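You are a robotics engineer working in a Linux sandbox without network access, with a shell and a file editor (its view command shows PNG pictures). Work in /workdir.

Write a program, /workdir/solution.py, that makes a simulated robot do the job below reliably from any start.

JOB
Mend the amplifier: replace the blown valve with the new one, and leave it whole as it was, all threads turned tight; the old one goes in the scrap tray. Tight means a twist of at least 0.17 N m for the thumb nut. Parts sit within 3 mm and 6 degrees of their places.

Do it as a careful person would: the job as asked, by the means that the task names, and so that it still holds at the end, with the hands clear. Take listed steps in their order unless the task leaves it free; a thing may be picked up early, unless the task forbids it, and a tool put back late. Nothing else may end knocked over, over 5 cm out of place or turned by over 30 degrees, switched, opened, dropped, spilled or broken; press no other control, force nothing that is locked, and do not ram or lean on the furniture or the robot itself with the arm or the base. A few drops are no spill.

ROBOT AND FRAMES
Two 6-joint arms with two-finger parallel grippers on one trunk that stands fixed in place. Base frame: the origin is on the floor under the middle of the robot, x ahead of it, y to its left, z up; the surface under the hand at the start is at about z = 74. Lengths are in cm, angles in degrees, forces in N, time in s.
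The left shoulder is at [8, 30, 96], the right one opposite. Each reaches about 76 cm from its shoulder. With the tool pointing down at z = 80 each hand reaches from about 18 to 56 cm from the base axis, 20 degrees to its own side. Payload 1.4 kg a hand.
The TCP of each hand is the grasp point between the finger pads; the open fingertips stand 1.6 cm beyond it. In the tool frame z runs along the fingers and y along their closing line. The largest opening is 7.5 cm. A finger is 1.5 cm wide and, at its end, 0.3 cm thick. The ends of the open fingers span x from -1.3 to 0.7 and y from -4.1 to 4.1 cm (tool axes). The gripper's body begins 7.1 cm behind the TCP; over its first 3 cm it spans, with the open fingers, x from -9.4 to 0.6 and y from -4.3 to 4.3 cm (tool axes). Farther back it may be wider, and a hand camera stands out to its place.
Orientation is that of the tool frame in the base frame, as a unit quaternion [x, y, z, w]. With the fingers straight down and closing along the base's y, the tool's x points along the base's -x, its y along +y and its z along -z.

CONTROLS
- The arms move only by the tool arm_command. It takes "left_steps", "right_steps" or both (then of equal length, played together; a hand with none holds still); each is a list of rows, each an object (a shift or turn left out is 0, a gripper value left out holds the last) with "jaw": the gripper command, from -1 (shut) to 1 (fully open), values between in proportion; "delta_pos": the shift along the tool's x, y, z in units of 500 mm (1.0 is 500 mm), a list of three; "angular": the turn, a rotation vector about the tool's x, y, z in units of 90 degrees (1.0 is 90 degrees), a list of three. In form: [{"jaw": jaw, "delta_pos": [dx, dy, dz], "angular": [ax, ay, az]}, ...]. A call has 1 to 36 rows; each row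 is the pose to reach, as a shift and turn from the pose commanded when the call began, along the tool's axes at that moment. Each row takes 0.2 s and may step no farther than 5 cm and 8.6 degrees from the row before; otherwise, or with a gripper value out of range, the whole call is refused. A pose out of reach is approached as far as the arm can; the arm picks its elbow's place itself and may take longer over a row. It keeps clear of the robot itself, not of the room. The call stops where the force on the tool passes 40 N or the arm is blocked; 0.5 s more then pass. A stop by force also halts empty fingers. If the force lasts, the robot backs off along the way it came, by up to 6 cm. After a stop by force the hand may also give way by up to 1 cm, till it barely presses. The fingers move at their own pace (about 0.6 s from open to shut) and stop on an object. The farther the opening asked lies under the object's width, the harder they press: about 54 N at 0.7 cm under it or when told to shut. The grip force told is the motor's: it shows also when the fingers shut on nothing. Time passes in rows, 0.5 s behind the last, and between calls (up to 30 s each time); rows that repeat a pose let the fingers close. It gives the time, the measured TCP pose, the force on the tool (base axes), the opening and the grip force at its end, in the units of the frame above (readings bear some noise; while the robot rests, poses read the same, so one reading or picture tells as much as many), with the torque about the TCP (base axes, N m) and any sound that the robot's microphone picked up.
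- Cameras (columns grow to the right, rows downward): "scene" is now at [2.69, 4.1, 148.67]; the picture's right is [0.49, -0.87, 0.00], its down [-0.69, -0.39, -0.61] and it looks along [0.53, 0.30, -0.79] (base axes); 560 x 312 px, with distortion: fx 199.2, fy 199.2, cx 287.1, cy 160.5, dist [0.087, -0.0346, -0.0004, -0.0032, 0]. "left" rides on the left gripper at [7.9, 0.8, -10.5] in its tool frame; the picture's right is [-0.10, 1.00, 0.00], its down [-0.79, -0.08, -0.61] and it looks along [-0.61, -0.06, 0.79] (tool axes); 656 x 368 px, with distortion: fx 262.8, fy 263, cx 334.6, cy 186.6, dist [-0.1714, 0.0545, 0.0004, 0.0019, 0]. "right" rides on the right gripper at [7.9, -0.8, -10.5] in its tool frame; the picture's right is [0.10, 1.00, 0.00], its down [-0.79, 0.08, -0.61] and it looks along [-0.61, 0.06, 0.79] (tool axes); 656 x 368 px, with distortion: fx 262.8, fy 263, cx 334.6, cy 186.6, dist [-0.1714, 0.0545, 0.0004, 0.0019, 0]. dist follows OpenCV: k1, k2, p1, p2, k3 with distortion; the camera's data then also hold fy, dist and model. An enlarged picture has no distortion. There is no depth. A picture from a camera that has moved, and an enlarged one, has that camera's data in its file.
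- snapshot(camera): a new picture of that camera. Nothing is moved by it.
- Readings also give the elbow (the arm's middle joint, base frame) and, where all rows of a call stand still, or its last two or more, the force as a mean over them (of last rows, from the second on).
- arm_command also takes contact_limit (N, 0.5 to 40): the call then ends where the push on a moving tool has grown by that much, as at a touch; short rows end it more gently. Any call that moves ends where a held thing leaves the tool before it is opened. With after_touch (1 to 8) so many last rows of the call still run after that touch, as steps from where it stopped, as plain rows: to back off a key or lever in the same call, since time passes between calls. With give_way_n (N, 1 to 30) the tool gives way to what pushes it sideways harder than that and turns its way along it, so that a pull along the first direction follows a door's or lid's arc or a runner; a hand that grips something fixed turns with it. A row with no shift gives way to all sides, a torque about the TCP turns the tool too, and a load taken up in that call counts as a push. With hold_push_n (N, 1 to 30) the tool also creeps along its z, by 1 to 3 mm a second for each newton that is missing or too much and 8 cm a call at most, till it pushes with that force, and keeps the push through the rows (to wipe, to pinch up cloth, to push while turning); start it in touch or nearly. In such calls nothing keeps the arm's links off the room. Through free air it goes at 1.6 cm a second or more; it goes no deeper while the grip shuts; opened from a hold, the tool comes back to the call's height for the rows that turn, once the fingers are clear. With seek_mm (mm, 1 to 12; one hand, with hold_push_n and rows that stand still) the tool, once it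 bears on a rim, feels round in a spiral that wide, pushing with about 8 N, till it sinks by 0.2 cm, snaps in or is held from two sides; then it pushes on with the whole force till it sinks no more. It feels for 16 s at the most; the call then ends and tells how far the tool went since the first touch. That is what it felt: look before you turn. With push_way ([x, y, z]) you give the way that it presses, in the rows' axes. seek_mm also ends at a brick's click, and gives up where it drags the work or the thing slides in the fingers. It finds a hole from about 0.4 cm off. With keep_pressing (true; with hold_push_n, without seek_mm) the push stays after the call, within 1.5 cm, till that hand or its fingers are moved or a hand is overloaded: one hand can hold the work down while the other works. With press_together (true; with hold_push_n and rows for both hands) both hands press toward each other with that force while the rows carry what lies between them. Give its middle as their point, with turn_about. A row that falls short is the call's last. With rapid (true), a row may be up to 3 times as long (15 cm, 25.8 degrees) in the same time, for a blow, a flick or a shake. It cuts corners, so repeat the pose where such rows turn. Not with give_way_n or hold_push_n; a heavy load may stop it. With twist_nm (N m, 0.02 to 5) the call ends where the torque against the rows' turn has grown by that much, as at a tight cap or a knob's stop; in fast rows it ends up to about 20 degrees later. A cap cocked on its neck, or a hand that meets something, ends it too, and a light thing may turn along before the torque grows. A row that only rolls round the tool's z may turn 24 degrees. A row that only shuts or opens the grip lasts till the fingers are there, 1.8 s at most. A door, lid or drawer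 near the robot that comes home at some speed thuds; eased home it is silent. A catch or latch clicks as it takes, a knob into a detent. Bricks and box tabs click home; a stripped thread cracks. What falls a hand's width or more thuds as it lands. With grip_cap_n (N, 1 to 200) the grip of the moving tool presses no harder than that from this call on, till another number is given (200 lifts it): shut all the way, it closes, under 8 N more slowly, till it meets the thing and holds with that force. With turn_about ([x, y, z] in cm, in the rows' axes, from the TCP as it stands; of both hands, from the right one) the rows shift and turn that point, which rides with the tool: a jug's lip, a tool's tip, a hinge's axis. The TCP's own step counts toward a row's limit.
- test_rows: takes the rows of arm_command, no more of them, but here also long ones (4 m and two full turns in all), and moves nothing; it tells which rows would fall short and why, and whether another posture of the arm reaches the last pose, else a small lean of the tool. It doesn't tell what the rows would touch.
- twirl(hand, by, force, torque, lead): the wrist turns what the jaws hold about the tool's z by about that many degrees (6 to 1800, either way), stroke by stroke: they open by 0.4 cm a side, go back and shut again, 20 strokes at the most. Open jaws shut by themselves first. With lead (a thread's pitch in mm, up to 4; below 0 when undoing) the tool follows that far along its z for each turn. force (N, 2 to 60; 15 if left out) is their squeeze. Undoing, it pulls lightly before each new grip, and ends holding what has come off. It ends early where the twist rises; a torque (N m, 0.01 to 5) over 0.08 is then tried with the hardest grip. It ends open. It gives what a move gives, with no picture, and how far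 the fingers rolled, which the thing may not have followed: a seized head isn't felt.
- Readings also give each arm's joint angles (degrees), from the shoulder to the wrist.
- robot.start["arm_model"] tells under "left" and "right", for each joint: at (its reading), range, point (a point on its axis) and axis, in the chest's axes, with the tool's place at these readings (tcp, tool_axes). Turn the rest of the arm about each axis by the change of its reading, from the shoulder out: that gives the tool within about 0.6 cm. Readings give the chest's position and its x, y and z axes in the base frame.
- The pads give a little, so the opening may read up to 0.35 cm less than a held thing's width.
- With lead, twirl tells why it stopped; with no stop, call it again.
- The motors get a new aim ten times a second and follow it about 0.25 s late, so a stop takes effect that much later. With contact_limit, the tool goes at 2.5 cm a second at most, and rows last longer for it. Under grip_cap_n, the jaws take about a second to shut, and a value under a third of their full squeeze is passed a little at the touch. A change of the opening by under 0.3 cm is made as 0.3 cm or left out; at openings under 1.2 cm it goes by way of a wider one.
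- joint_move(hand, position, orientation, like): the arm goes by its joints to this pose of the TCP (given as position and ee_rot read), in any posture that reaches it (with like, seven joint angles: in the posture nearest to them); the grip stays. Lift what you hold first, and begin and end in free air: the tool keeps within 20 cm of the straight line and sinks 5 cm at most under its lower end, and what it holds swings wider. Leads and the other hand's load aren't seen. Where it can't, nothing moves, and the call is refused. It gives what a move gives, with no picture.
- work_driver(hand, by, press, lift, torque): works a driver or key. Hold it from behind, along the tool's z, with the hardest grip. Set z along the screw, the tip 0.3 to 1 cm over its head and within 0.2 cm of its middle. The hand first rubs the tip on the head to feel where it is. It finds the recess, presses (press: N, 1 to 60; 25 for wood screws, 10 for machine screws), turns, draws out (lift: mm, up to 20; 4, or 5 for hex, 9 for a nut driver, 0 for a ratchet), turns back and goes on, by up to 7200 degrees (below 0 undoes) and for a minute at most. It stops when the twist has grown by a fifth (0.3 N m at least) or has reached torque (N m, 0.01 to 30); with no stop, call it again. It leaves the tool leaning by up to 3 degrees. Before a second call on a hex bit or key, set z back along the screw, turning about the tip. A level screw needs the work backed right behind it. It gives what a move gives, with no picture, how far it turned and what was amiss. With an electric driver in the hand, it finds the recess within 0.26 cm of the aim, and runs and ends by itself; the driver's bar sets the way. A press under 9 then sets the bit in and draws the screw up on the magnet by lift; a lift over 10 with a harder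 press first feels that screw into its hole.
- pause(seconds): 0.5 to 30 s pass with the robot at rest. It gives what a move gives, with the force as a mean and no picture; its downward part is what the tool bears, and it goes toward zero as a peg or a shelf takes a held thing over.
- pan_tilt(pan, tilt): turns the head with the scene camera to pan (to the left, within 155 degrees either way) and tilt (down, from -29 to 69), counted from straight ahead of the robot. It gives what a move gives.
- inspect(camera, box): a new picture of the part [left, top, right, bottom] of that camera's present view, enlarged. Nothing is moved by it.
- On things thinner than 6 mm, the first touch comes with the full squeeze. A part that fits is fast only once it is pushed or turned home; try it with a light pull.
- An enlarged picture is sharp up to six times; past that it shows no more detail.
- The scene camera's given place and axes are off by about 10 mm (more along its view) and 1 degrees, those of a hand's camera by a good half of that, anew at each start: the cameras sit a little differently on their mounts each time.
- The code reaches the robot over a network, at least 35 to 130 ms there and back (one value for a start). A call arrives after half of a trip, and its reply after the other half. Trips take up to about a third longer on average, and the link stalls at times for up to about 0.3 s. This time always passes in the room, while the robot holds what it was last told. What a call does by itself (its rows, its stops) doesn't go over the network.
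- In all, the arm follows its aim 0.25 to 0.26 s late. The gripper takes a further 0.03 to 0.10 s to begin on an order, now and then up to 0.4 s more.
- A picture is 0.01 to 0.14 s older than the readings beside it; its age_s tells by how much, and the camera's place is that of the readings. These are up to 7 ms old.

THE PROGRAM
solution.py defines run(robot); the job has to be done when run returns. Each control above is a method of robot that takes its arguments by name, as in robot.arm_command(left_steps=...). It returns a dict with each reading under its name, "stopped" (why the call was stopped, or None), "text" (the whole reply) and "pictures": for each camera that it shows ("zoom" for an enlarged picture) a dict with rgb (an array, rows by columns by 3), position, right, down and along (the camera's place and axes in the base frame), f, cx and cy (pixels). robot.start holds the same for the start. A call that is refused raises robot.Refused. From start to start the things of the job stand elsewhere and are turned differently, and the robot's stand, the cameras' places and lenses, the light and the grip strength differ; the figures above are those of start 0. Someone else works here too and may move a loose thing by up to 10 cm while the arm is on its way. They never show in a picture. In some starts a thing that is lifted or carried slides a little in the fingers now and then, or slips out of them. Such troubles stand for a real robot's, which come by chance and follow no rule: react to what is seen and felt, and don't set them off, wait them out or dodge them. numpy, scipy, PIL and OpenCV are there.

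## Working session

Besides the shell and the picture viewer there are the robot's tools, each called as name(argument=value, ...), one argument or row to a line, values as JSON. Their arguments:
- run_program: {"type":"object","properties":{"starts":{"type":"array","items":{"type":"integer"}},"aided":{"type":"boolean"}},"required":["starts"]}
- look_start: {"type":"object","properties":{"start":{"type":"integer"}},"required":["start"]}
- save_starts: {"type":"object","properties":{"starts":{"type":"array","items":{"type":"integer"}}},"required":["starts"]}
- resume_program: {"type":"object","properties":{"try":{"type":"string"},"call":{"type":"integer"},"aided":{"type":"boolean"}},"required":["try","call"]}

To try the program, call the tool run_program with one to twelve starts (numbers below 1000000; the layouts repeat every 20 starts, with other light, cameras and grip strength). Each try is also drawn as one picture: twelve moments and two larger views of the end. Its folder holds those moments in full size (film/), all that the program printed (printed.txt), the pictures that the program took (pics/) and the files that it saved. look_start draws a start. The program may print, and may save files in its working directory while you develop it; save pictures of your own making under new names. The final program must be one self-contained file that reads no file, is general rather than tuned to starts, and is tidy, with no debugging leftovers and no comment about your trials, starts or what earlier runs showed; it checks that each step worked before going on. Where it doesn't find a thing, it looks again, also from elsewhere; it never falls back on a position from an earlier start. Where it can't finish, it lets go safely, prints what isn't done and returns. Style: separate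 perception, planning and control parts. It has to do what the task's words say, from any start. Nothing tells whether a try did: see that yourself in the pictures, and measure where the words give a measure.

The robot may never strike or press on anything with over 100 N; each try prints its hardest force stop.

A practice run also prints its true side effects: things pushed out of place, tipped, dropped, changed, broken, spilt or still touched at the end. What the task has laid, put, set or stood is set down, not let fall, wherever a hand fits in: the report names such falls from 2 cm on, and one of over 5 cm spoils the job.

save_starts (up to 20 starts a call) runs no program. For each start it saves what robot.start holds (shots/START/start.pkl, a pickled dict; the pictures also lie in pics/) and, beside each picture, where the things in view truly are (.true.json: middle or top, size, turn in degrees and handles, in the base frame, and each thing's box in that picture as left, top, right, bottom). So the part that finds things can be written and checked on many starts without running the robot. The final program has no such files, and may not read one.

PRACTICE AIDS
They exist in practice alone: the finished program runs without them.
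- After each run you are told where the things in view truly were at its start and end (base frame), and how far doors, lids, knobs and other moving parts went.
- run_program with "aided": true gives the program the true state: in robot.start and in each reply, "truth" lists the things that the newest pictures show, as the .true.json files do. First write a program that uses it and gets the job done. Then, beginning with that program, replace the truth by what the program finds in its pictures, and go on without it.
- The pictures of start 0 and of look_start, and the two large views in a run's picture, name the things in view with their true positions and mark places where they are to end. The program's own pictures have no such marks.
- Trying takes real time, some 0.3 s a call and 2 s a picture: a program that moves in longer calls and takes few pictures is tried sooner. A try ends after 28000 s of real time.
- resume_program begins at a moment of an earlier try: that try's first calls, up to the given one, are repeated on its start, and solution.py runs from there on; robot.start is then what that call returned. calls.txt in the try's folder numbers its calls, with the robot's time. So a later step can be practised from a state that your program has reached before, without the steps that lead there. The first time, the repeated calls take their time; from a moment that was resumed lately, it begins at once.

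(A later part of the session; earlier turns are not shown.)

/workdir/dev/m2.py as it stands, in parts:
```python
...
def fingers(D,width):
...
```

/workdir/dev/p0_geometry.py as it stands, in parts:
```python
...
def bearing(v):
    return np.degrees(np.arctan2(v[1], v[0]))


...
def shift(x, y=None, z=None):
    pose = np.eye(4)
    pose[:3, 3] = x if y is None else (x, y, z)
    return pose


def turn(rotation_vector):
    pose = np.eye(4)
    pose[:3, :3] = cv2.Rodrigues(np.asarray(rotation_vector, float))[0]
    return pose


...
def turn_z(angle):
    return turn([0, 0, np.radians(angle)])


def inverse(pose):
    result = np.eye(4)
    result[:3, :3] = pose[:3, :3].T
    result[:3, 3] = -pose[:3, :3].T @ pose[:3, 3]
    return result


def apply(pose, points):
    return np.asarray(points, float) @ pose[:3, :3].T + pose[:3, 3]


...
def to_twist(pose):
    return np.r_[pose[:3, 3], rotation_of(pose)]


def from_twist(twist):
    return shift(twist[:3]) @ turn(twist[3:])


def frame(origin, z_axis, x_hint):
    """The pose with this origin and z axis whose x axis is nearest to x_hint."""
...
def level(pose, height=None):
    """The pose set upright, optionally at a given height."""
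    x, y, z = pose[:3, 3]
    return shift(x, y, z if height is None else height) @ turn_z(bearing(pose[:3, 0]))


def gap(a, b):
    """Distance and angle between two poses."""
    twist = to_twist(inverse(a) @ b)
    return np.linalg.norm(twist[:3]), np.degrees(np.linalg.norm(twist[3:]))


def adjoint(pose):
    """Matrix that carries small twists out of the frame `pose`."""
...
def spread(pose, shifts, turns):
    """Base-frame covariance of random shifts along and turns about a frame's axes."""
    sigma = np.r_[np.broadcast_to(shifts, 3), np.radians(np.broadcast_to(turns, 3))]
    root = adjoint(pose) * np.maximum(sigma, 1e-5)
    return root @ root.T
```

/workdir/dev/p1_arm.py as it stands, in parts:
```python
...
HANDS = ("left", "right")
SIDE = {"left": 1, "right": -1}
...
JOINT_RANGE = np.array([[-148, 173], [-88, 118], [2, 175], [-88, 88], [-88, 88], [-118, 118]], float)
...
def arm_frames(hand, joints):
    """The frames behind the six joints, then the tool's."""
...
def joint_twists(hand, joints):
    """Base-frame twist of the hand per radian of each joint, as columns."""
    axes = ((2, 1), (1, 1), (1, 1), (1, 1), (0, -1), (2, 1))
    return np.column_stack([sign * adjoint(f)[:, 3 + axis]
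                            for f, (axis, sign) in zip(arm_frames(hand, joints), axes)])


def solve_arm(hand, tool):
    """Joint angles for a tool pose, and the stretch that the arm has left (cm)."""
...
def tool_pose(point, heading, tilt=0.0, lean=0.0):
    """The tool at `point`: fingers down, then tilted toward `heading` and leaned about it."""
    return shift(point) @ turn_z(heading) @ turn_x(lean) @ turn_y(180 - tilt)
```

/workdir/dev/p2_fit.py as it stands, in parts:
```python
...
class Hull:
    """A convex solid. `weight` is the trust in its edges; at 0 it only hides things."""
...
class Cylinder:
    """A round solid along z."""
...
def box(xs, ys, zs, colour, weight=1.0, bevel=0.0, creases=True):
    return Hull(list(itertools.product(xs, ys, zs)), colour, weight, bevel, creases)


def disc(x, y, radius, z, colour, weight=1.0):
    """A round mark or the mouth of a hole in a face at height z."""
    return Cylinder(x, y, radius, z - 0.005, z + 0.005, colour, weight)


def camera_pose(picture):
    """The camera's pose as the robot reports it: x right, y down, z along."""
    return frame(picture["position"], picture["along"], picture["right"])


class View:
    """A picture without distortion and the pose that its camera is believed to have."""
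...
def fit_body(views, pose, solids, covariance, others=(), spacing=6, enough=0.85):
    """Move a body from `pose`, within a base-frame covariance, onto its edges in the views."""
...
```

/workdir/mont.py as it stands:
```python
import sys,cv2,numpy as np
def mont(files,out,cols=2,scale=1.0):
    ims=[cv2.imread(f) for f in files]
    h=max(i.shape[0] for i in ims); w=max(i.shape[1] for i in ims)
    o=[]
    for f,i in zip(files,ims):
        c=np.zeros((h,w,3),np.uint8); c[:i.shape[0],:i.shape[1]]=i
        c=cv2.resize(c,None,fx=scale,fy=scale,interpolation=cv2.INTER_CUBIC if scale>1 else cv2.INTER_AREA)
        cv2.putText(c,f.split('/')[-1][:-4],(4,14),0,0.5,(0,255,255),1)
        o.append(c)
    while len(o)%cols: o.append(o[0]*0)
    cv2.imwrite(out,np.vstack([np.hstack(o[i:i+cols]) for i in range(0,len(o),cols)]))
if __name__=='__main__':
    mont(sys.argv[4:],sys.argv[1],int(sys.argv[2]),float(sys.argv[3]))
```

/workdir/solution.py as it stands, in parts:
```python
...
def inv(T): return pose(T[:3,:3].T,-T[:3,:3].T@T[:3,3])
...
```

```bash
cd /workdir/dev; cat > p3_models.py <<'E'


# =============================================================================
# Perception: shapes of the parts. The amplifier's frame stands on the table under
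# the middle socket, x along the row of valves, y toward the back.
# =============================================================================

TABLE = 74.0
DECK = 5.4
STUD_X, STUD_TOP = 6.8, 17.3
NUT_RADIUS, NUT_HEIGHT = 1.23, 1.3
CAGE_HEIGHT, HANDLE_HEIGHT = 10.6, 2.0
SHIELD_RADIUS, SHIELD_HEIGHT = 2.05, 8.8
BAR_HEIGHT = 0.8

CHASSIS = [
    box((-12, 12), (-4.02, 11.57), (0.56, DECK), "cream", 1, 0.3),
    box((-10.18, -3.02), (6.4, 9.16), (DECK, 11), "slate"),
    box((3.82, 9.8), (6.4, 9.16), (DECK, 11), "slate"),
    box((-9.45, -3.75), (4.8, 10.6), (6.1, 10.18), "slate", 0.6, 0.5),
    box((4.6, 9.12), (4.8, 10.6), (6.1, 10.18), "slate", 0.6, 0.5),
    Cylinder(0.3, 7.77, 1.37, DECK, 10.6, "steel", 0.5),
    Cylinder(-4, 0, 1.15, DECK, 11.5, "glass", 0),
    Cylinder(4, 0, 1.15, DECK, 11.5, "glass", 0),
]


def cage_solids():
    x, y, half = 8.23, 2.68, 0.14
    solids = [box((-8.5, 8.5), (-2.8, 2.8), (10.33, CAGE_HEIGHT), "slate"),
              box((-2.39, 2.39), (-0.7, 0.7), (10.3, CAGE_HEIGHT + HANDLE_HEIGHT), "brown", 1, 0.15)]

    def strip(x0, x1, y0, y1, heights, weight):
        solids.append(box((x0 - half, x1 + half), (y0 - half, y1 + half), heights, "black", weight, creases=False))

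    for side in (-1, 1):
        for place in np.linspace(-x, x, 8):
            strip(place, place, side * y, side * y, (0.6, 9.6), 0.4)
        for place in (-1.0, 1.0):
            strip(side * x, side * x, place, place, (0.6, 9.6), 0.4)
        for heights in ((0, 0.6), (9.6, 10.33)):
            strip(-x, x, side * y, side * y, heights, 0.7)
            strip(side * x, side * x, 2 * half - y, y - 2 * half, heights, 0.7)
    return solids


CAGE = cage_solids()
NUT = [Cylinder(0, 0, NUT_RADIUS, 0, NUT_HEIGHT - 0.01, "knurl", 0.3), disc(0, 0, NUT_RADIUS, NUT_HEIGHT, "brass", 2)]
SHIELD = [Cylinder(0, 0, SHIELD_RADIUS, 0, SHIELD_HEIGHT, "red")]
BAR = [box((-7.6, 7.6), (-0.9, 0.9), (0, BAR_HEIGHT), "brown")]

CAMERA_MOUNT = {hand: frame((7.92, 0.76 * side, -10.5), (-0.6087, -0.0597 * side, 0.7912), (-0.0975 * side, 0.9952, 0))
                for hand, side in SIDE.items()}


def finger_solids(opening):
    """The gripper in its tool frame. Each section is (front x, back x, z, pad, thickness)."""
    solids = [box((-9.4, 0.7), (-opening / 2 - 3.3, opening / 2 + 3.3), (-10, -4.99), "black", 0)]
    for side in (-1, 1):
        def corners(*points):
            return [(x, side * (opening / 2 - 0.04 + y), z) for x, y, z in points]
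        tip = corners((0.72, 0, 1.37), (-0.48, 0, 1.55), (0.72, 0.216, 1.37), (-0.48, 0.216, 1.55))
        knee = corners((0.676, 0.068, -0.97), (-2.75, 0.068, -0.97), (0.676, 0.645, -0.97), (-2.75, 0.3, -0.97))
        root = corners((0.536, 0.433, -5), (-6.42, 0.433, -5), (0.536, 2.463, -5), (-6.42, 0.5, -5))
        solids += [Hull(tip + knee, "black", creases=False), Hull(knee + root, "black", creases=False)]
    return solids
E
cat > p4_calib.py <<'E'


# =============================================================================
# Perception: what the readings get wrong, learned from pictures of the amplifier
# =============================================================================

class Calibration:
    """A Kalman filter over the arms' and the head camera's errors and the amplifier's place.

    Each arm has fixed joint offsets, joint slack that changes as it moves, and a small
    shift of its base. The hand cameras' mounts are measured against the fingers.
    """

    OFFSET = {"left": slice(0, 6), "right": slice(15, 21)}
    SLACK = {"left": slice(6, 12), "right": slice(21, 27)}
    BASE = {"left": slice(12, 15), "right": slice(27, 30)}
    HEAD, AMPLIFIER, SIZE = slice(30, 36), slice(36, 40), 40
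    SLACK_SIGMA = np.radians([0.12, 0.15, 0.15, 0.25, 0.25, 0.25])

    def __init__(self):
        sigma = np.zeros(self.SIZE)
        for hand in HANDS:
            sigma[self.OFFSET[hand]] = np.radians([1.0, 1.3, 1.3, 2.2, 2.2, 2.2])
            sigma[self.SLACK[hand]] = self.SLACK_SIGMA
            sigma[self.BASE[hand]] = 0.35
        sigma[self.HEAD] = np.r_[0.6, 0.6, 1.2, np.radians([0.7] * 3)]
        self.state, self.covariance = np.zeros(self.SIZE), np.diag(sigma ** 2)
        self.mount = dict(CAMERA_MOUNT)
        self.amplifier = None

    def place_amplifier(self, pose, distance=2.0, angle=4.0):
        self.amplifier = level(pose, TABLE)
        self.covariance[self.AMPLIFIER, :] = self.covariance[:, self.AMPLIFIER] = 0
        self.loosen_amplifier(distance, angle, 0.15)

    def loosen_amplifier(self, distance, angle, height=0.0):
        sigma = np.array([distance, distance, height, np.radians(angle)])
        self.covariance[self.AMPLIFIER, self.AMPLIFIER] += np.diag(sigma ** 2)

    def arm_moved(self, hand, travel):
        """The slack is forgotten as the joints turn by `travel` degrees."""
        slack, kept = self.SLACK[hand], np.exp(-0.1 - np.abs(travel) / 15)
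        self.state[slack] *= kept
        self.covariance[slack, :] *= kept[:, None]
        self.covariance[:, slack] *= kept
        self.covariance[slack, slack] += np.diag((1 - kept ** 2) * self.SLACK_SIGMA ** 2)

    def joint_errors(self, hand):
        return np.degrees(self.state[self.OFFSET[hand]] + self.state[self.SLACK[hand]])

    def true_tool(self, hand, read, joints):
        true = arm_frames(hand, joints + self.joint_errors(hand))[-1]
        return shift(self.state[self.BASE[hand]]) @ true @ inverse(arm_frames(hand, joints)[-1]) @ read

    def joints_for(self, hand, tool):
        """What the joints read when the tool truly stands at this pose."""
        return solve_arm(hand, shift(-self.state[self.BASE[hand]]) @ tool)[0] - self.joint_errors(hand)

    def margin(self, hand, tool):
        joints, stretch = solve_arm(hand, shift(-self.state[self.BASE[hand]]) @ tool)
        both = np.array([joints, joints - self.joint_errors(hand)])
        return min((both - JOINT_RANGE[:, 0]).min(), (JOINT_RANGE[:, 1] - both).min(), 8 * stretch)

    def true_camera(self, camera, reported, joints):
        if camera == "scene":
            return reported @ from_twist(self.state[self.HEAD])
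        return self.true_tool(camera, reported @ inverse(CAMERA_MOUNT[camera]), joints) @ self.mount[camera]

    def camera_jacobian(self, view):
        jacobian = np.zeros((6, self.SIZE))
        if view.camera == "scene":
            jacobian[:, self.HEAD] = adjoint(view.pose)
        else:
            twists = joint_twists(view.camera, view.joints + self.joint_errors(view.camera))
            jacobian[:, self.OFFSET[view.camera]] = jacobian[:, self.SLACK[view.camera]] = twists
            jacobian[:3, self.BASE[view.camera]] = np.eye(3)
        return jacobian

    def amplifier_jacobian(self, view):
        """How the amplifier seems to move, for this view, with each error."""
        jacobian = -self.camera_jacobian(view)
        jacobian[:, self.AMPLIFIER] = adjoint(self.amplifier)[:, [0, 1, 2, 5]]
        return jacobian

    def camera_doubt(self, view):
        jacobian = self.camera_jacobian(view)
        return jacobian @ self.covariance @ jacobian.T + spread(view.pose, 0.02, 0.1)

    def amplifier_doubt(self, view):
        jacobian = self.amplifier_jacobian(view)
        return jacobian @ self.covariance @ jacobian.T + spread(view.pose, 0.02, 0.1)

    def surprise(self, view, fit):
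        """The amplifier's seen displacement, its noise, and their ratio."""
        seen = adjoint(self.amplifier) @ to_twist(inverse(self.amplifier) @ fit.pose)
        noise = fit.covariance + spread(fit.pose @ shift(0, 0, 10), 0.015, 0.1)
        return seen, noise, np.sqrt(seen @ np.linalg.solve(self.amplifier_doubt(view) + noise, seen))

    def learn(self, view, fit):
        seen, noise, _ = self.surprise(view, fit)
        jacobian = self.amplifier_jacobian(view)
        gain = self.covariance @ jacobian.T @ np.linalg.inv(jacobian @ self.covariance @ jacobian.T + noise)
        self.state += gain @ seen
        keep = np.eye(self.SIZE) - gain @ jacobian
        self.covariance = keep @ self.covariance @ keep.T + gain @ noise @ gain.T
        *moved, turned = self.state[self.AMPLIFIER]
        self.amplifier = self.amplifier @ shift(moved) @ turn_z(np.degrees(turned))
        self.state[self.AMPLIFIER] = 0
E
cat > p5_control.py <<'E'


# =============================================================================
# Control: the robot's calls, and moves to true poses
# =============================================================================

class Trouble(Exception):
    """A step did not work."""


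class Rig:
    """The robot, its latest readings and its cameras."""

    def __init__(self, robot):
        self.robot, self.readings = robot, dict(robot.start)
        self.lenses = dict(robot.start["pictures"])
        self.calibration = Calibration()
        self.arms = {hand: Arm(self, hand) for hand in HANDS}

    def call(self, name, **arguments):
        before = {hand: arm.joints for hand, arm in self.arms.items()}
        try:
            reply = getattr(self.robot, name)(**arguments)
        except self.robot.Refused as refusal:
            raise Trouble(f"the robot refused {name}: {refusal}") from refusal
        self.readings.update(reply)
        for hand, arm in self.arms.items():
            if np.abs(arm.joints - before[hand]).max() > 0.15:
                self.calibration.arm_moved(hand, arm.joints - before[hand])
        return reply

    def place_view(self, view):
        view.pose = self.calibration.true_camera(view.camera, view.reported, view.joints)
        return view

    def camera(self, camera):
        if camera == "scene":
            return self.calibration.true_camera(camera, camera_pose(self.lenses[camera]), None)
        return self.arms[camera].pose @ self.calibration.mount[camera]

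    def picture(self, camera, points=None, margin=8):
        """A view of the whole field, or enlarged to some base-frame points."""
        lens = self.lenses[camera]
        size = np.array(lens["rgb"].shape[1::-1], float)
        low, high = np.zeros(2), size
        if points is not None:
            local = apply(inverse(self.camera(camera)), points)
            flat = np.clip(local[:, :2] / np.maximum(local[:, 2:], 1), -1.5, 1.5)
            k1, k2 = lens.get("dist", (0, 0))[:2]
            square = (flat ** 2).sum(1, keepdims=True)
            pixels = lens["f"] * flat * (1 + k1 * square + k2 * square ** 2) + [lens["cx"], lens["cy"]]
            low, high = np.clip(pixels.min(0) - margin, 0, size), np.clip(pixels.max(0) + margin, 0, size)
            half = size * np.clip(((high - low) / size).max(), 1 / 6, 1) / 2
            middle = np.clip((low + high) / 2, half, size - half)
            low, high = middle - half, middle + half
        picture = self.call("inspect", camera=camera, box=[int(v) for v in np.rint(np.r_[low, high])])["pictures"]["zoom"]
        view = View(picture)
        view.camera, view.joints = camera, self.arms[camera].joints if camera in HANDS else None
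        return self.place_view(view)

    def face(self, point):
        """Turn the head toward a point."""
        ahead = np.asarray(point) - self.camera("scene")[:3, 3]
        tilt = np.degrees(np.arctan2(-ahead[2], np.hypot(*ahead[:2])))
        self.call("pan_tilt", pan=float(bearing(point)), tilt=float(np.clip(tilt, 20, 68)))
        self.lenses["scene"] = self.call("snapshot", camera="scene")["pictures"]["scene"]


class Arm:
    """One arm. Poses given to it are true ones; `aim` is what its motors were last told."""

    OPEN = 7.5
    FRICTION = np.array([0.12, 0.25, 0.25, 0.2, 0.2, 0.15])

    def __init__(self, rig, hand):
        self.rig, self.hand = rig, hand
        self.aim = self.read
        self.droop = np.zeros(6)

    def reading(self, name):
        return np.array(self.rig.readings[f"{self.hand}_{name}"], float)

    @property
    def read(self):
        return shift(self.reading("position")) @ turn(Rotation.from_quat(self.reading("ee_rot")).as_rotvec())

    @property
    def joints(self):
        q, side = self.reading("joint angles"), SIDE[self.hand]
        return np.array([-side * q[0], q[1], q[3], q[4], side * (q[5] - 90), -side * q[6]])

    @property
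    def pose(self):
        return self.rig.calibration.true_tool(self.hand, self.read, self.joints)

    @property
    def opening(self):
        return float(self.reading("width"))

    @property
    def force(self):
        return self.reading("contact_force")

    def aim_for(self, pose):
        return arm_frames(self.hand, self.rig.calibration.joints_for(self.hand, pose) + self.droop)[-1]

    def play(self, aims, opening=None, **options):
        """Send motor poses as rows. Returns why the call was stopped, or None."""
        for first in range(0, len(aims), 36):
            rows = []
            for aim in aims[first:first + 36]:
                twist = to_twist(inverse(self.aim) @ aim)
                rows.append({"delta_pos": (twist[:3] / 50).tolist(), "angular": (twist[3:] * 2 / np.pi).tolist()})
                if opening is not None:
                    rows[-1]["jaw"] = float(np.clip(2 * opening / self.OPEN - 1, -1, 1))
            stopped = self.rig.call("arm_command", **{self.hand + "_steps": rows}, **options)["stopped"]
            self.aim = self.read if stopped or "hold_push_n" in options or "give_way_n" in options else aim
            if stopped:
                return stopped
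        return None

    def follow(self, poses, step=3.5, opening=None, rest=0, **options):
        """Go through true poses on straight lines, at most `step` cm a row."""
        aims, last = [], self.aim
        for pose in poses:
            goal = self.aim_for(pose)
            twist = to_twist(inverse(last) @ goal)
            distance, angle = gap(last, goal)
            count = max(1, int(np.ceil(max(distance / step, angle / 8.2))))
            aims += [last @ from_twist(twist * (i + 1) / count) for i in range(count)]
            last = goal
        return self.play(aims + aims[-1:] * rest, opening, **options)

    def move(self, pose, **options):
        return self.follow([pose], **options)

    def settle(self, pose, point=(0, 0, 0), distance=0.07, angle=0.5, tries=5):
        """Nudge the joints against their friction till a point of the tool is where `pose` has it."""
        for _ in range(tries):
            now = self.pose
            if np.linalg.norm(apply(now, point) - apply(pose, point)) < distance and gap(now, pose)[1] < angle:
                return True
            calibration = self.rig.calibration
            missing = calibration.joints_for(self.hand, pose) - calibration.joints_for(self.hand, now)
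            told = solve_arm(self.hand, self.aim)[0] + 0.9 * missing
            self.droop = np.clip(told - calibration.joints_for(self.hand, pose), -1.5, 1.5)
            self.play([arm_frames(self.hand, told)[-1]])
        return False

    def grip(self, opening, rows=1, **options):
        self.play([self.aim] * rows, opening, **options)
        return self.opening
E
cat > hooks.py <<'E'


# ---- development hooks ----
import pickle,time,traceback
np.set_printoptions(precision=2,suppress=True,linewidth=170)
LOG=[]; VIEWS=[]
_call=Rig.call
def _logged(self,name,**k):
    r=_call(self,name,**k)
    LOG.append((name,k,{a:b for a,b in r.items() if a!='pictures'}))
    self.ncall=len(LOG)
    if r.get('stopped'): print('   [%d] stopped: %s'%(len(LOG),r['stopped']))
    for a in r:
        if 'sound' in a or 'heard' in a or 'microphone' in a: print('   [%d]'%len(LOG),a,r[a])
    return r
Rig.call=_logged
_pic=Rig.picture
def _logpic(self,camera,*a,**k):
    v=_pic(self,camera,*a,**k); v.n=len(LOG)
    VIEWS.append(dict(n=len(LOG),rgb=v.rgb.astype(np.uint8),f=v.f,centre=v.centre,pose=v.pose.copy(),reported=v.reported,camera=camera,joints=v.joints,
        tools={h:a.pose for h,a in self.arms.items()},openings={h:a.opening for h,a in self.arms.items()},amp=self.calibration.amplifier,mount=dict(self.calibration.mount),truth=LOG[-1][2].get('truth')))
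    return v
Rig.picture=_logpic
def tw(T):
    t=to_twist(T); return np.r_[t[:3],np.degrees(t[3:])]
def true(r,name): return [t for t in r.get('truth',[]) if t['name']==name and 'centre' in t]
def dump(): pickle.dump((LOG,VIEWS),open('log.pkl','wb'))
def extra(r): return [l for l in r['text'].split('\n') if not l.startswith(('left_','right_','chest','head','time_s','left joints','right joints'))]
def run(robot):
    try: experiment(robot)
    except Exception: traceback.print_exc(file=__import__('sys').stdout)
    dump()
E
cat > ex.py <<'E'
def calib_fingers(g,h):
    v=g.picture(h,apply(g.arms[h].pose,[[1,-6,-4],[1,6,-4],[0,0,3]])); v.pose=CAMERA_MOUNT[h]
    F=fit_body([v],np.eye(4),finger_solids(g.arms[h].opening),spread(v.pose,(.4,.4,.7),.4),spacing=4)
    g.calibration.mount[h]=inverse(F.pose)@CAMERA_MOUNT[h]
    print('mount',h,round(F.support,2),tw(inverse(CAMERA_MOUNT[h])@g.calibration.mount[h]))
def placed(solids,T):
    out=[]
    for s in solids:
        if isinstance(s,Hull): out.append(Hull(apply(T,s.corners),s.colour,s.weight,s.bevel,s.creases))
        else: out.append(Cylinder(s.centre[0]+T[0,3],s.centre[1]+T[1,3],s.radius,s.z0+T[2,3],s.z1+T[2,3],s.colour,s.weight))
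    return out
CAGED=CHASSIS+placed(CAGE,shift(0,0,DECK))+placed(SHIELD,shift(0,0,DECK))
FULL=CAGED+placed(NUT,shift(STUD_X,0,16))+placed(NUT,shift(-STUD_X,0,16))
def hands(g): return [(a.pose,finger_solids(a.opening)) for a in g.arms.values()]
def look_amp(g,cam,solids,others=()):
    c=g.calibration; v=g.picture(cam,apply(c.amplifier,np.vstack([s.corners for s in solids])))
    c.loosen_amplifier(.02,.05)
    F=fit_body([v],c.amplifier,solids,c.amplifier_doubt(v)*2+spread(v.pose,.1,.3),hands(g)+list(others))
    if F.support<.6: print('look_amp FAILED',v.n,F.support); return v
    s=c.surprise(v,F)[2]; d=tw(inverse(c.amplifier@shift(0,0,16))@F.pose@shift(0,0,16)); c.learn(v,F)
    print('amp',v.n,cam,'sup %.2f amt %d surprise %.1f'%(F.support,F.amount,s),d)
    return g.place_view(v)
def look_part(g,cam,pose,solids,cov,others=(),name=''):
    v=g.picture(cam,apply(pose,np.vstack([s.corners for s in solids])),margin=20)
    F=fit_body([v],pose,solids,cov,hands(g)+list(others),spacing=5); F.view=v
    print(name,v.n,'sup %.2f amt %d'%(F.support,F.amount),'moved',tw(inverse(pose)@F.pose))
    return F
def begin(robot,h='left'):
    g=Rig(robot); a=g.arms[h]; c=g.calibration
    cage=true(robot.start,'guard cage')[0]; c.place_amplifier(shift(cage['centre'])@turn_z(cage['yaw']),.2,.5)
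    a.move(shift(0,0,11)@a.pose); calib_fingers(g,h)
    yaw=cage['yaw']+90
    for p,hd,t in (((0,3,26),0,20),((-3,2,25),-50,30),((3,2,25),40,30)):
        a.move(tool_pose(apply(c.amplifier,p),yaw+hd,t)); look_amp(g,h,FULL)
    print('errors',c.joint_errors(h),c.state[c.BASE[h]])
    return g,a,c,yaw
E
cat > e4.py <<'E'
def experiment(robot):
    g,a,c,yaw=begin(robot); h='left'
    def nutpose(z=0): return c.amplifier@shift(-STUD_X,0,16+z)
    T=tool_pose(apply(nutpose(),(0,0,5)),yaw,0); a.move(T,opening=4.5); look_amp(g,h,FULL)
    F=look_part(g,h,nutpose(),NUT,spread(nutpose(),.2,.1),name='nut')
    T=tool_pose(apply(nutpose(),(0,0,1.85)),yaw,0); a.move(T,step=1); print(a.settle(T),tw(inverse(T)@a.pose))
    look_amp(g,h,FULL); print(a.settle(T),tw(inverse(T)@a.pose))
    print('grip',a.grip(0,grip_cap_n=20),a.reading('gripper_force'),tw(inverse(T)@a.pose))
    F=look_part(g,h,nutpose(),NUT,spread(nutpose(),.2,.1),name='nut'); g.picture('scene',apply(nutpose(),[[-5,-5,0],[5,5,5]]))
    for i in range(4):
        r=g.call('twirl',hand=h,by=-360,force=25,lead=-1.5); print(r['time_s'],extra(r),a.opening,tw(inverse(T)@a.pose),a.force)
        F=look_part(g,h,nutpose(),NUT,spread(nutpose(),(.1,.1,.5),.1),name='nut'); print([(t['centre'],t['yaw'],t['tilt']) for t in true(g.readings,'thumb nut')])
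        if a.opening<2.6: break
E
cat > mk.sh <<'E'
#!/bin/bash
cd /workdir/dev; cat p0_geometry.py p1_arm.py p2_fit.py p3_models.py p4_calib.py p5_control.py hooks.py ex.py "$@" > ../solution.py; python3 -c "exec(open('../solution.py').read())"; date
E
chmod +x mk.sh; ./mk.sh e4.py
```

```text
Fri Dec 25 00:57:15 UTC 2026
```

run_program(
  starts=[0],
  aided=true,
)

```text
start 0: the program ran to its end; ended at 246 s after 29 calls; force stops 0; side effects: va cage is still touched; picture: runs/007_start0/film.png
truly, at the start (base frame, cm): valve amplifier middle [47.5, 13.7, 82.6], turned -83.0 degrees; guard cage middle [43.8, 13.2, 85.7], turned -83.0 degrees; new valve middle [65.1, 4.6, 75.5], turned -152.0 degrees; valve shield middle [43.7, 13.2, 83.8], turned -83.0 degrees; thumb nut middle [43.0, 20.0, 90.6], turned -83.0 degrees; thumb nut middle [44.5, 6.5, 90.6], turned -83.0 degrees; scrap tray top [50.8, -8.6, 74.4], turned -76.0 degrees; transistor middle [49.7, -35.0, 74.7], turned -90.0 degrees; transistor middle [43.7, -41.2, 74.7], turned -90.0 degrees; yellow potentiometer middle [49.7, -41.2, 75.7], turned -90.0 degrees; white jack socket middle [55.7, -34.8, 74.7], turned -90.0 degrees; pedal battery middle [42.7, -48.2, 74.8], turned -90.0 degrees; black jack socket middle [61.7, -35.2, 74.7], turned -90.0 degrees; circuit board middle [54.2, -48.2, 75.6], turned -90.0 degrees; parts rest middle [54.2, -48.2, 74.6], turned -90.0 degrees; scrap tray middle [50.8, -8.6, 75.5], turned 104.0 degrees
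truly, at the end (base frame, cm): valve amplifier middle [47.5, 13.7, 82.6], turned -83.0 degrees; guard cage middle [43.8, 13.2, 85.7], turned -83.0 degrees; new valve middle [65.1, 4.6, 75.5], turned -152.0 degrees; valve shield middle [43.7, 13.2, 83.8], turned -83.0 degrees; thumb nut middle [43.0, 20.0, 90.6], turned -74.0 degrees; thumb nut middle [44.5, 6.5, 90.6], turned -83.0 degrees; scrap tray top [50.8, -8.6, 74.4], turned -76.0 degrees; transistor middle [49.7, -35.0, 74.7], turned -90.0 degrees; transistor middle [43.7, -41.2, 74.7], turned -90.0 degrees; yellow potentiometer middle [49.7, -41.2, 75.7], turned -90.0 degrees; white jack socket middle [55.7, -34.8, 74.7], turned -90.0 degrees; pedal battery middle [42.7, -48.2, 74.8], turned -90.0 degrees; black jack socket middle [61.7, -35.2, 74.7], turned -90.0 degrees; circuit board middle [54.2, -48.2, 75.6], turned -90.0 degrees; parts rest middle [54.2, -48.2, 74.6], turned -90.0 degrees; scrap tray middle [50.8, -8.6, 75.5], turned 104.0 degrees
mount left 0.95 [ 0.18  0.1  -0.76 -0.23 -0.24 -0.43]
amp 4 left sup 0.92 amt 476 surprise 3.1 [ 1.16  0.27  0.33  1.81 -4.38  1.24]
amp 6 left sup 0.88 amt 629 surprise 1.4 [ 0.04  0.09  0.15 -0.09 -0.32  0.04]
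amp 8 left sup 0.93 amt 584 surprise 1.0 [-0.11 -0.12 -0.1  -0.27  0.13  0.11]
errors [-0.53  0.91  0.08  2.15  2.6   1.88] [ 0.54 -0.44  0.35]
amp 10 left sup 0.92 amt 804 surprise 2.6 [-0.08 -0.2  -0.11 -0.08 -0.18 -0.08]
nut 11 sup 0.80 amt 186 moved [-0.03 -0.01  0.02  0.01  0.    0.  ]
False [-0.06  0.02  0.05  0.05 -0.08  0.06]
amp 18 left sup 0.89 amt 780 surprise 1.3 [-0.06 -0.01 -0.07  0.02 -0.05  0.07]
True [-0.05 -0.03 -0.03  0.06 -0.09  0.08]
grip 2.42 16.5 [ 0.01 -0.01 -0.02  0.04  0.13 -0.03]
nut 20 sup 0.63 amt 139 moved [-0.04 -0.06 -0.02  0.    0.   -0.  ]
90.5 ['fingers rolled: -11.0', 'strokes: 3'] 7.49 [  -0.08   -0.08    0.65   -0.98    1.71 -100.64] [-1.4  0.7  0.2]
nut 23 sup 0.81 amt 210 moved [-0.08 -0.14 -0.06 -0.01 -0.    0.  ]
[([43.0, 20.0, 90.6], -74.0, 0), ([44.5, 6.5, 90.6], -83.0, 0)]
   [24] stopped: the arm has no room for the strokes
143.1 ['fingers rolled: -3.0', 'strokes: 3', 'stopped: the arm has no room for the strokes'] 6.01 [   0.03    0.18    1.73   -1.18    2.65 -101.39] [-4.5 -1.1  0.2]
nut 25 sup 0.79 amt 212 moved [-0.14 -0.11 -0.08 -0.02  0.    0.  ]
[([43.0, 20.0, 90.6], -74.0, 0), ([44.5, 6.5, 90.6], -83.0, 0)]
   [26] stopped: the arm has no room for the strokes
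194.7 ['fingers rolled: -3.0', 'strokes: 3', 'stopped: the arm has no room for the strokes'] 6.01 [   0.08    0.4     3.17   -2.05    3.72 -101.03] [0.2 0.1 0.2]
nut 27 sup 0.77 amt 217 moved [-0.1  -0.13 -0.11  0.    0.01 -0.  ]
[([43.0, 20.0, 90.6], -74.0, 0), ([44.5, 6.5, 90.6], -83.0, 0)]
   [28] stopped: the arm has no room for the strokes
245.7 ['fingers rolled: -3.0', 'strokes: 3', 'stopped: the arm has no room for the strokes'] 5.97 [   0.07    0.54    3.38   -1.15    4.03 -102.3 ] [1.2 0.3 1.4]
nut 29 sup 0.72 amt 204 moved [-0.09 -0.12 -0.11 -0.    0.01 -0.  ]
[([43.0, 20.0, 90.6], -74.0, 0), ([44.5, 6.5, 90.6], -83.0, 0)]
```

```bash
cd /workdir; R=$(ls -d runs/* | tail -1); echo $R; head -c 1500 $R/printed.txt; python3 mont.py pics/a.png 3 0.85 $(ls $R/pics/*zoom.png | tail -9)
```

```text
runs/007_start0
mount left 0.95 [ 0.18  0.1  -0.76 -0.23 -0.24 -0.43]
amp 4 left sup 0.92 amt 476 surprise 3.1 [ 1.16  0.27  0.33  1.81 -4.38  1.24]
amp 6 left sup 0.88 amt 629 surprise 1.4 [ 0.04  0.09  0.15 -0.09 -0.32  0.04]
amp 8 left sup 0.93 amt 584 surprise 1.0 [-0.11 -0.12 -0.1  -0.27  0.13  0.11]
errors [-0.53  0.91  0.08  2.15  2.6   1.88] [ 0.54 -0.44  0.35]
amp 10 left sup 0.92 amt 804 surprise 2.6 [-0.08 -0.2  -0.11 -0.08 -0.18 -0.08]
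nut 11 sup 0.80 amt 186 moved [-0.03 -0.01  0.02  0.01  0.    0.  ]
False [-0.06  0.02  0.05  0.05 -0.08  0.06]
amp 18 left sup 0.89 amt 780 surprise 1.3 [-0.06 -0.01 -0.07  0.02 -0.05  0.07]
True [-0.05 -0.03 -0.03  0.06 -0.09  0.08]
grip 2.42 16.5 [ 0.01 -0.01 -0.02  0.04  0.13 -0.03]
nut 20 sup 0.63 amt 139 moved [-0.04 -0.06 -0.02  0.    0.   -0.  ]
90.5 ['fingers rolled: -11.0', 'strokes: 3'] 7.49 [  -0.08   -0.08    0.65   -0.98    1.71 -100.64] [-1.4  0.7  0.2]
nut 23 sup 0.81 amt 210 moved [-0.08 -0.14 -0.06 -0.01 -0.    0.  ]
[([43.0, 20.0, 90.6], -74.0, 0), ([44.5, 6.5, 90.6], -83.0, 0)]
   [24] stopped: the arm has no room for the strokes
143.1 ['fingers rolled: -3.0', 'strokes: 3', 'stopped: the arm has no room for the strokes'] 6.01 [   0.03    0.18    1.73   -1.18    2.65 -101.39] [-4.5 -1.1  0.2]
nut 25 sup 0.79 amt 212 moved [-0.14 -0.11 -0.08 -0.02  0.    0.  ]
[([43.0, 20.0, 90.6], -74.0, 0), ([44.5, 6.5, 90.6], -83.0, 0)]
   [26] stopped: the arm has no room for the strokes
194.7 ['fingers rolled: -3.0', 'strokes: 3', 'stopped: t
```

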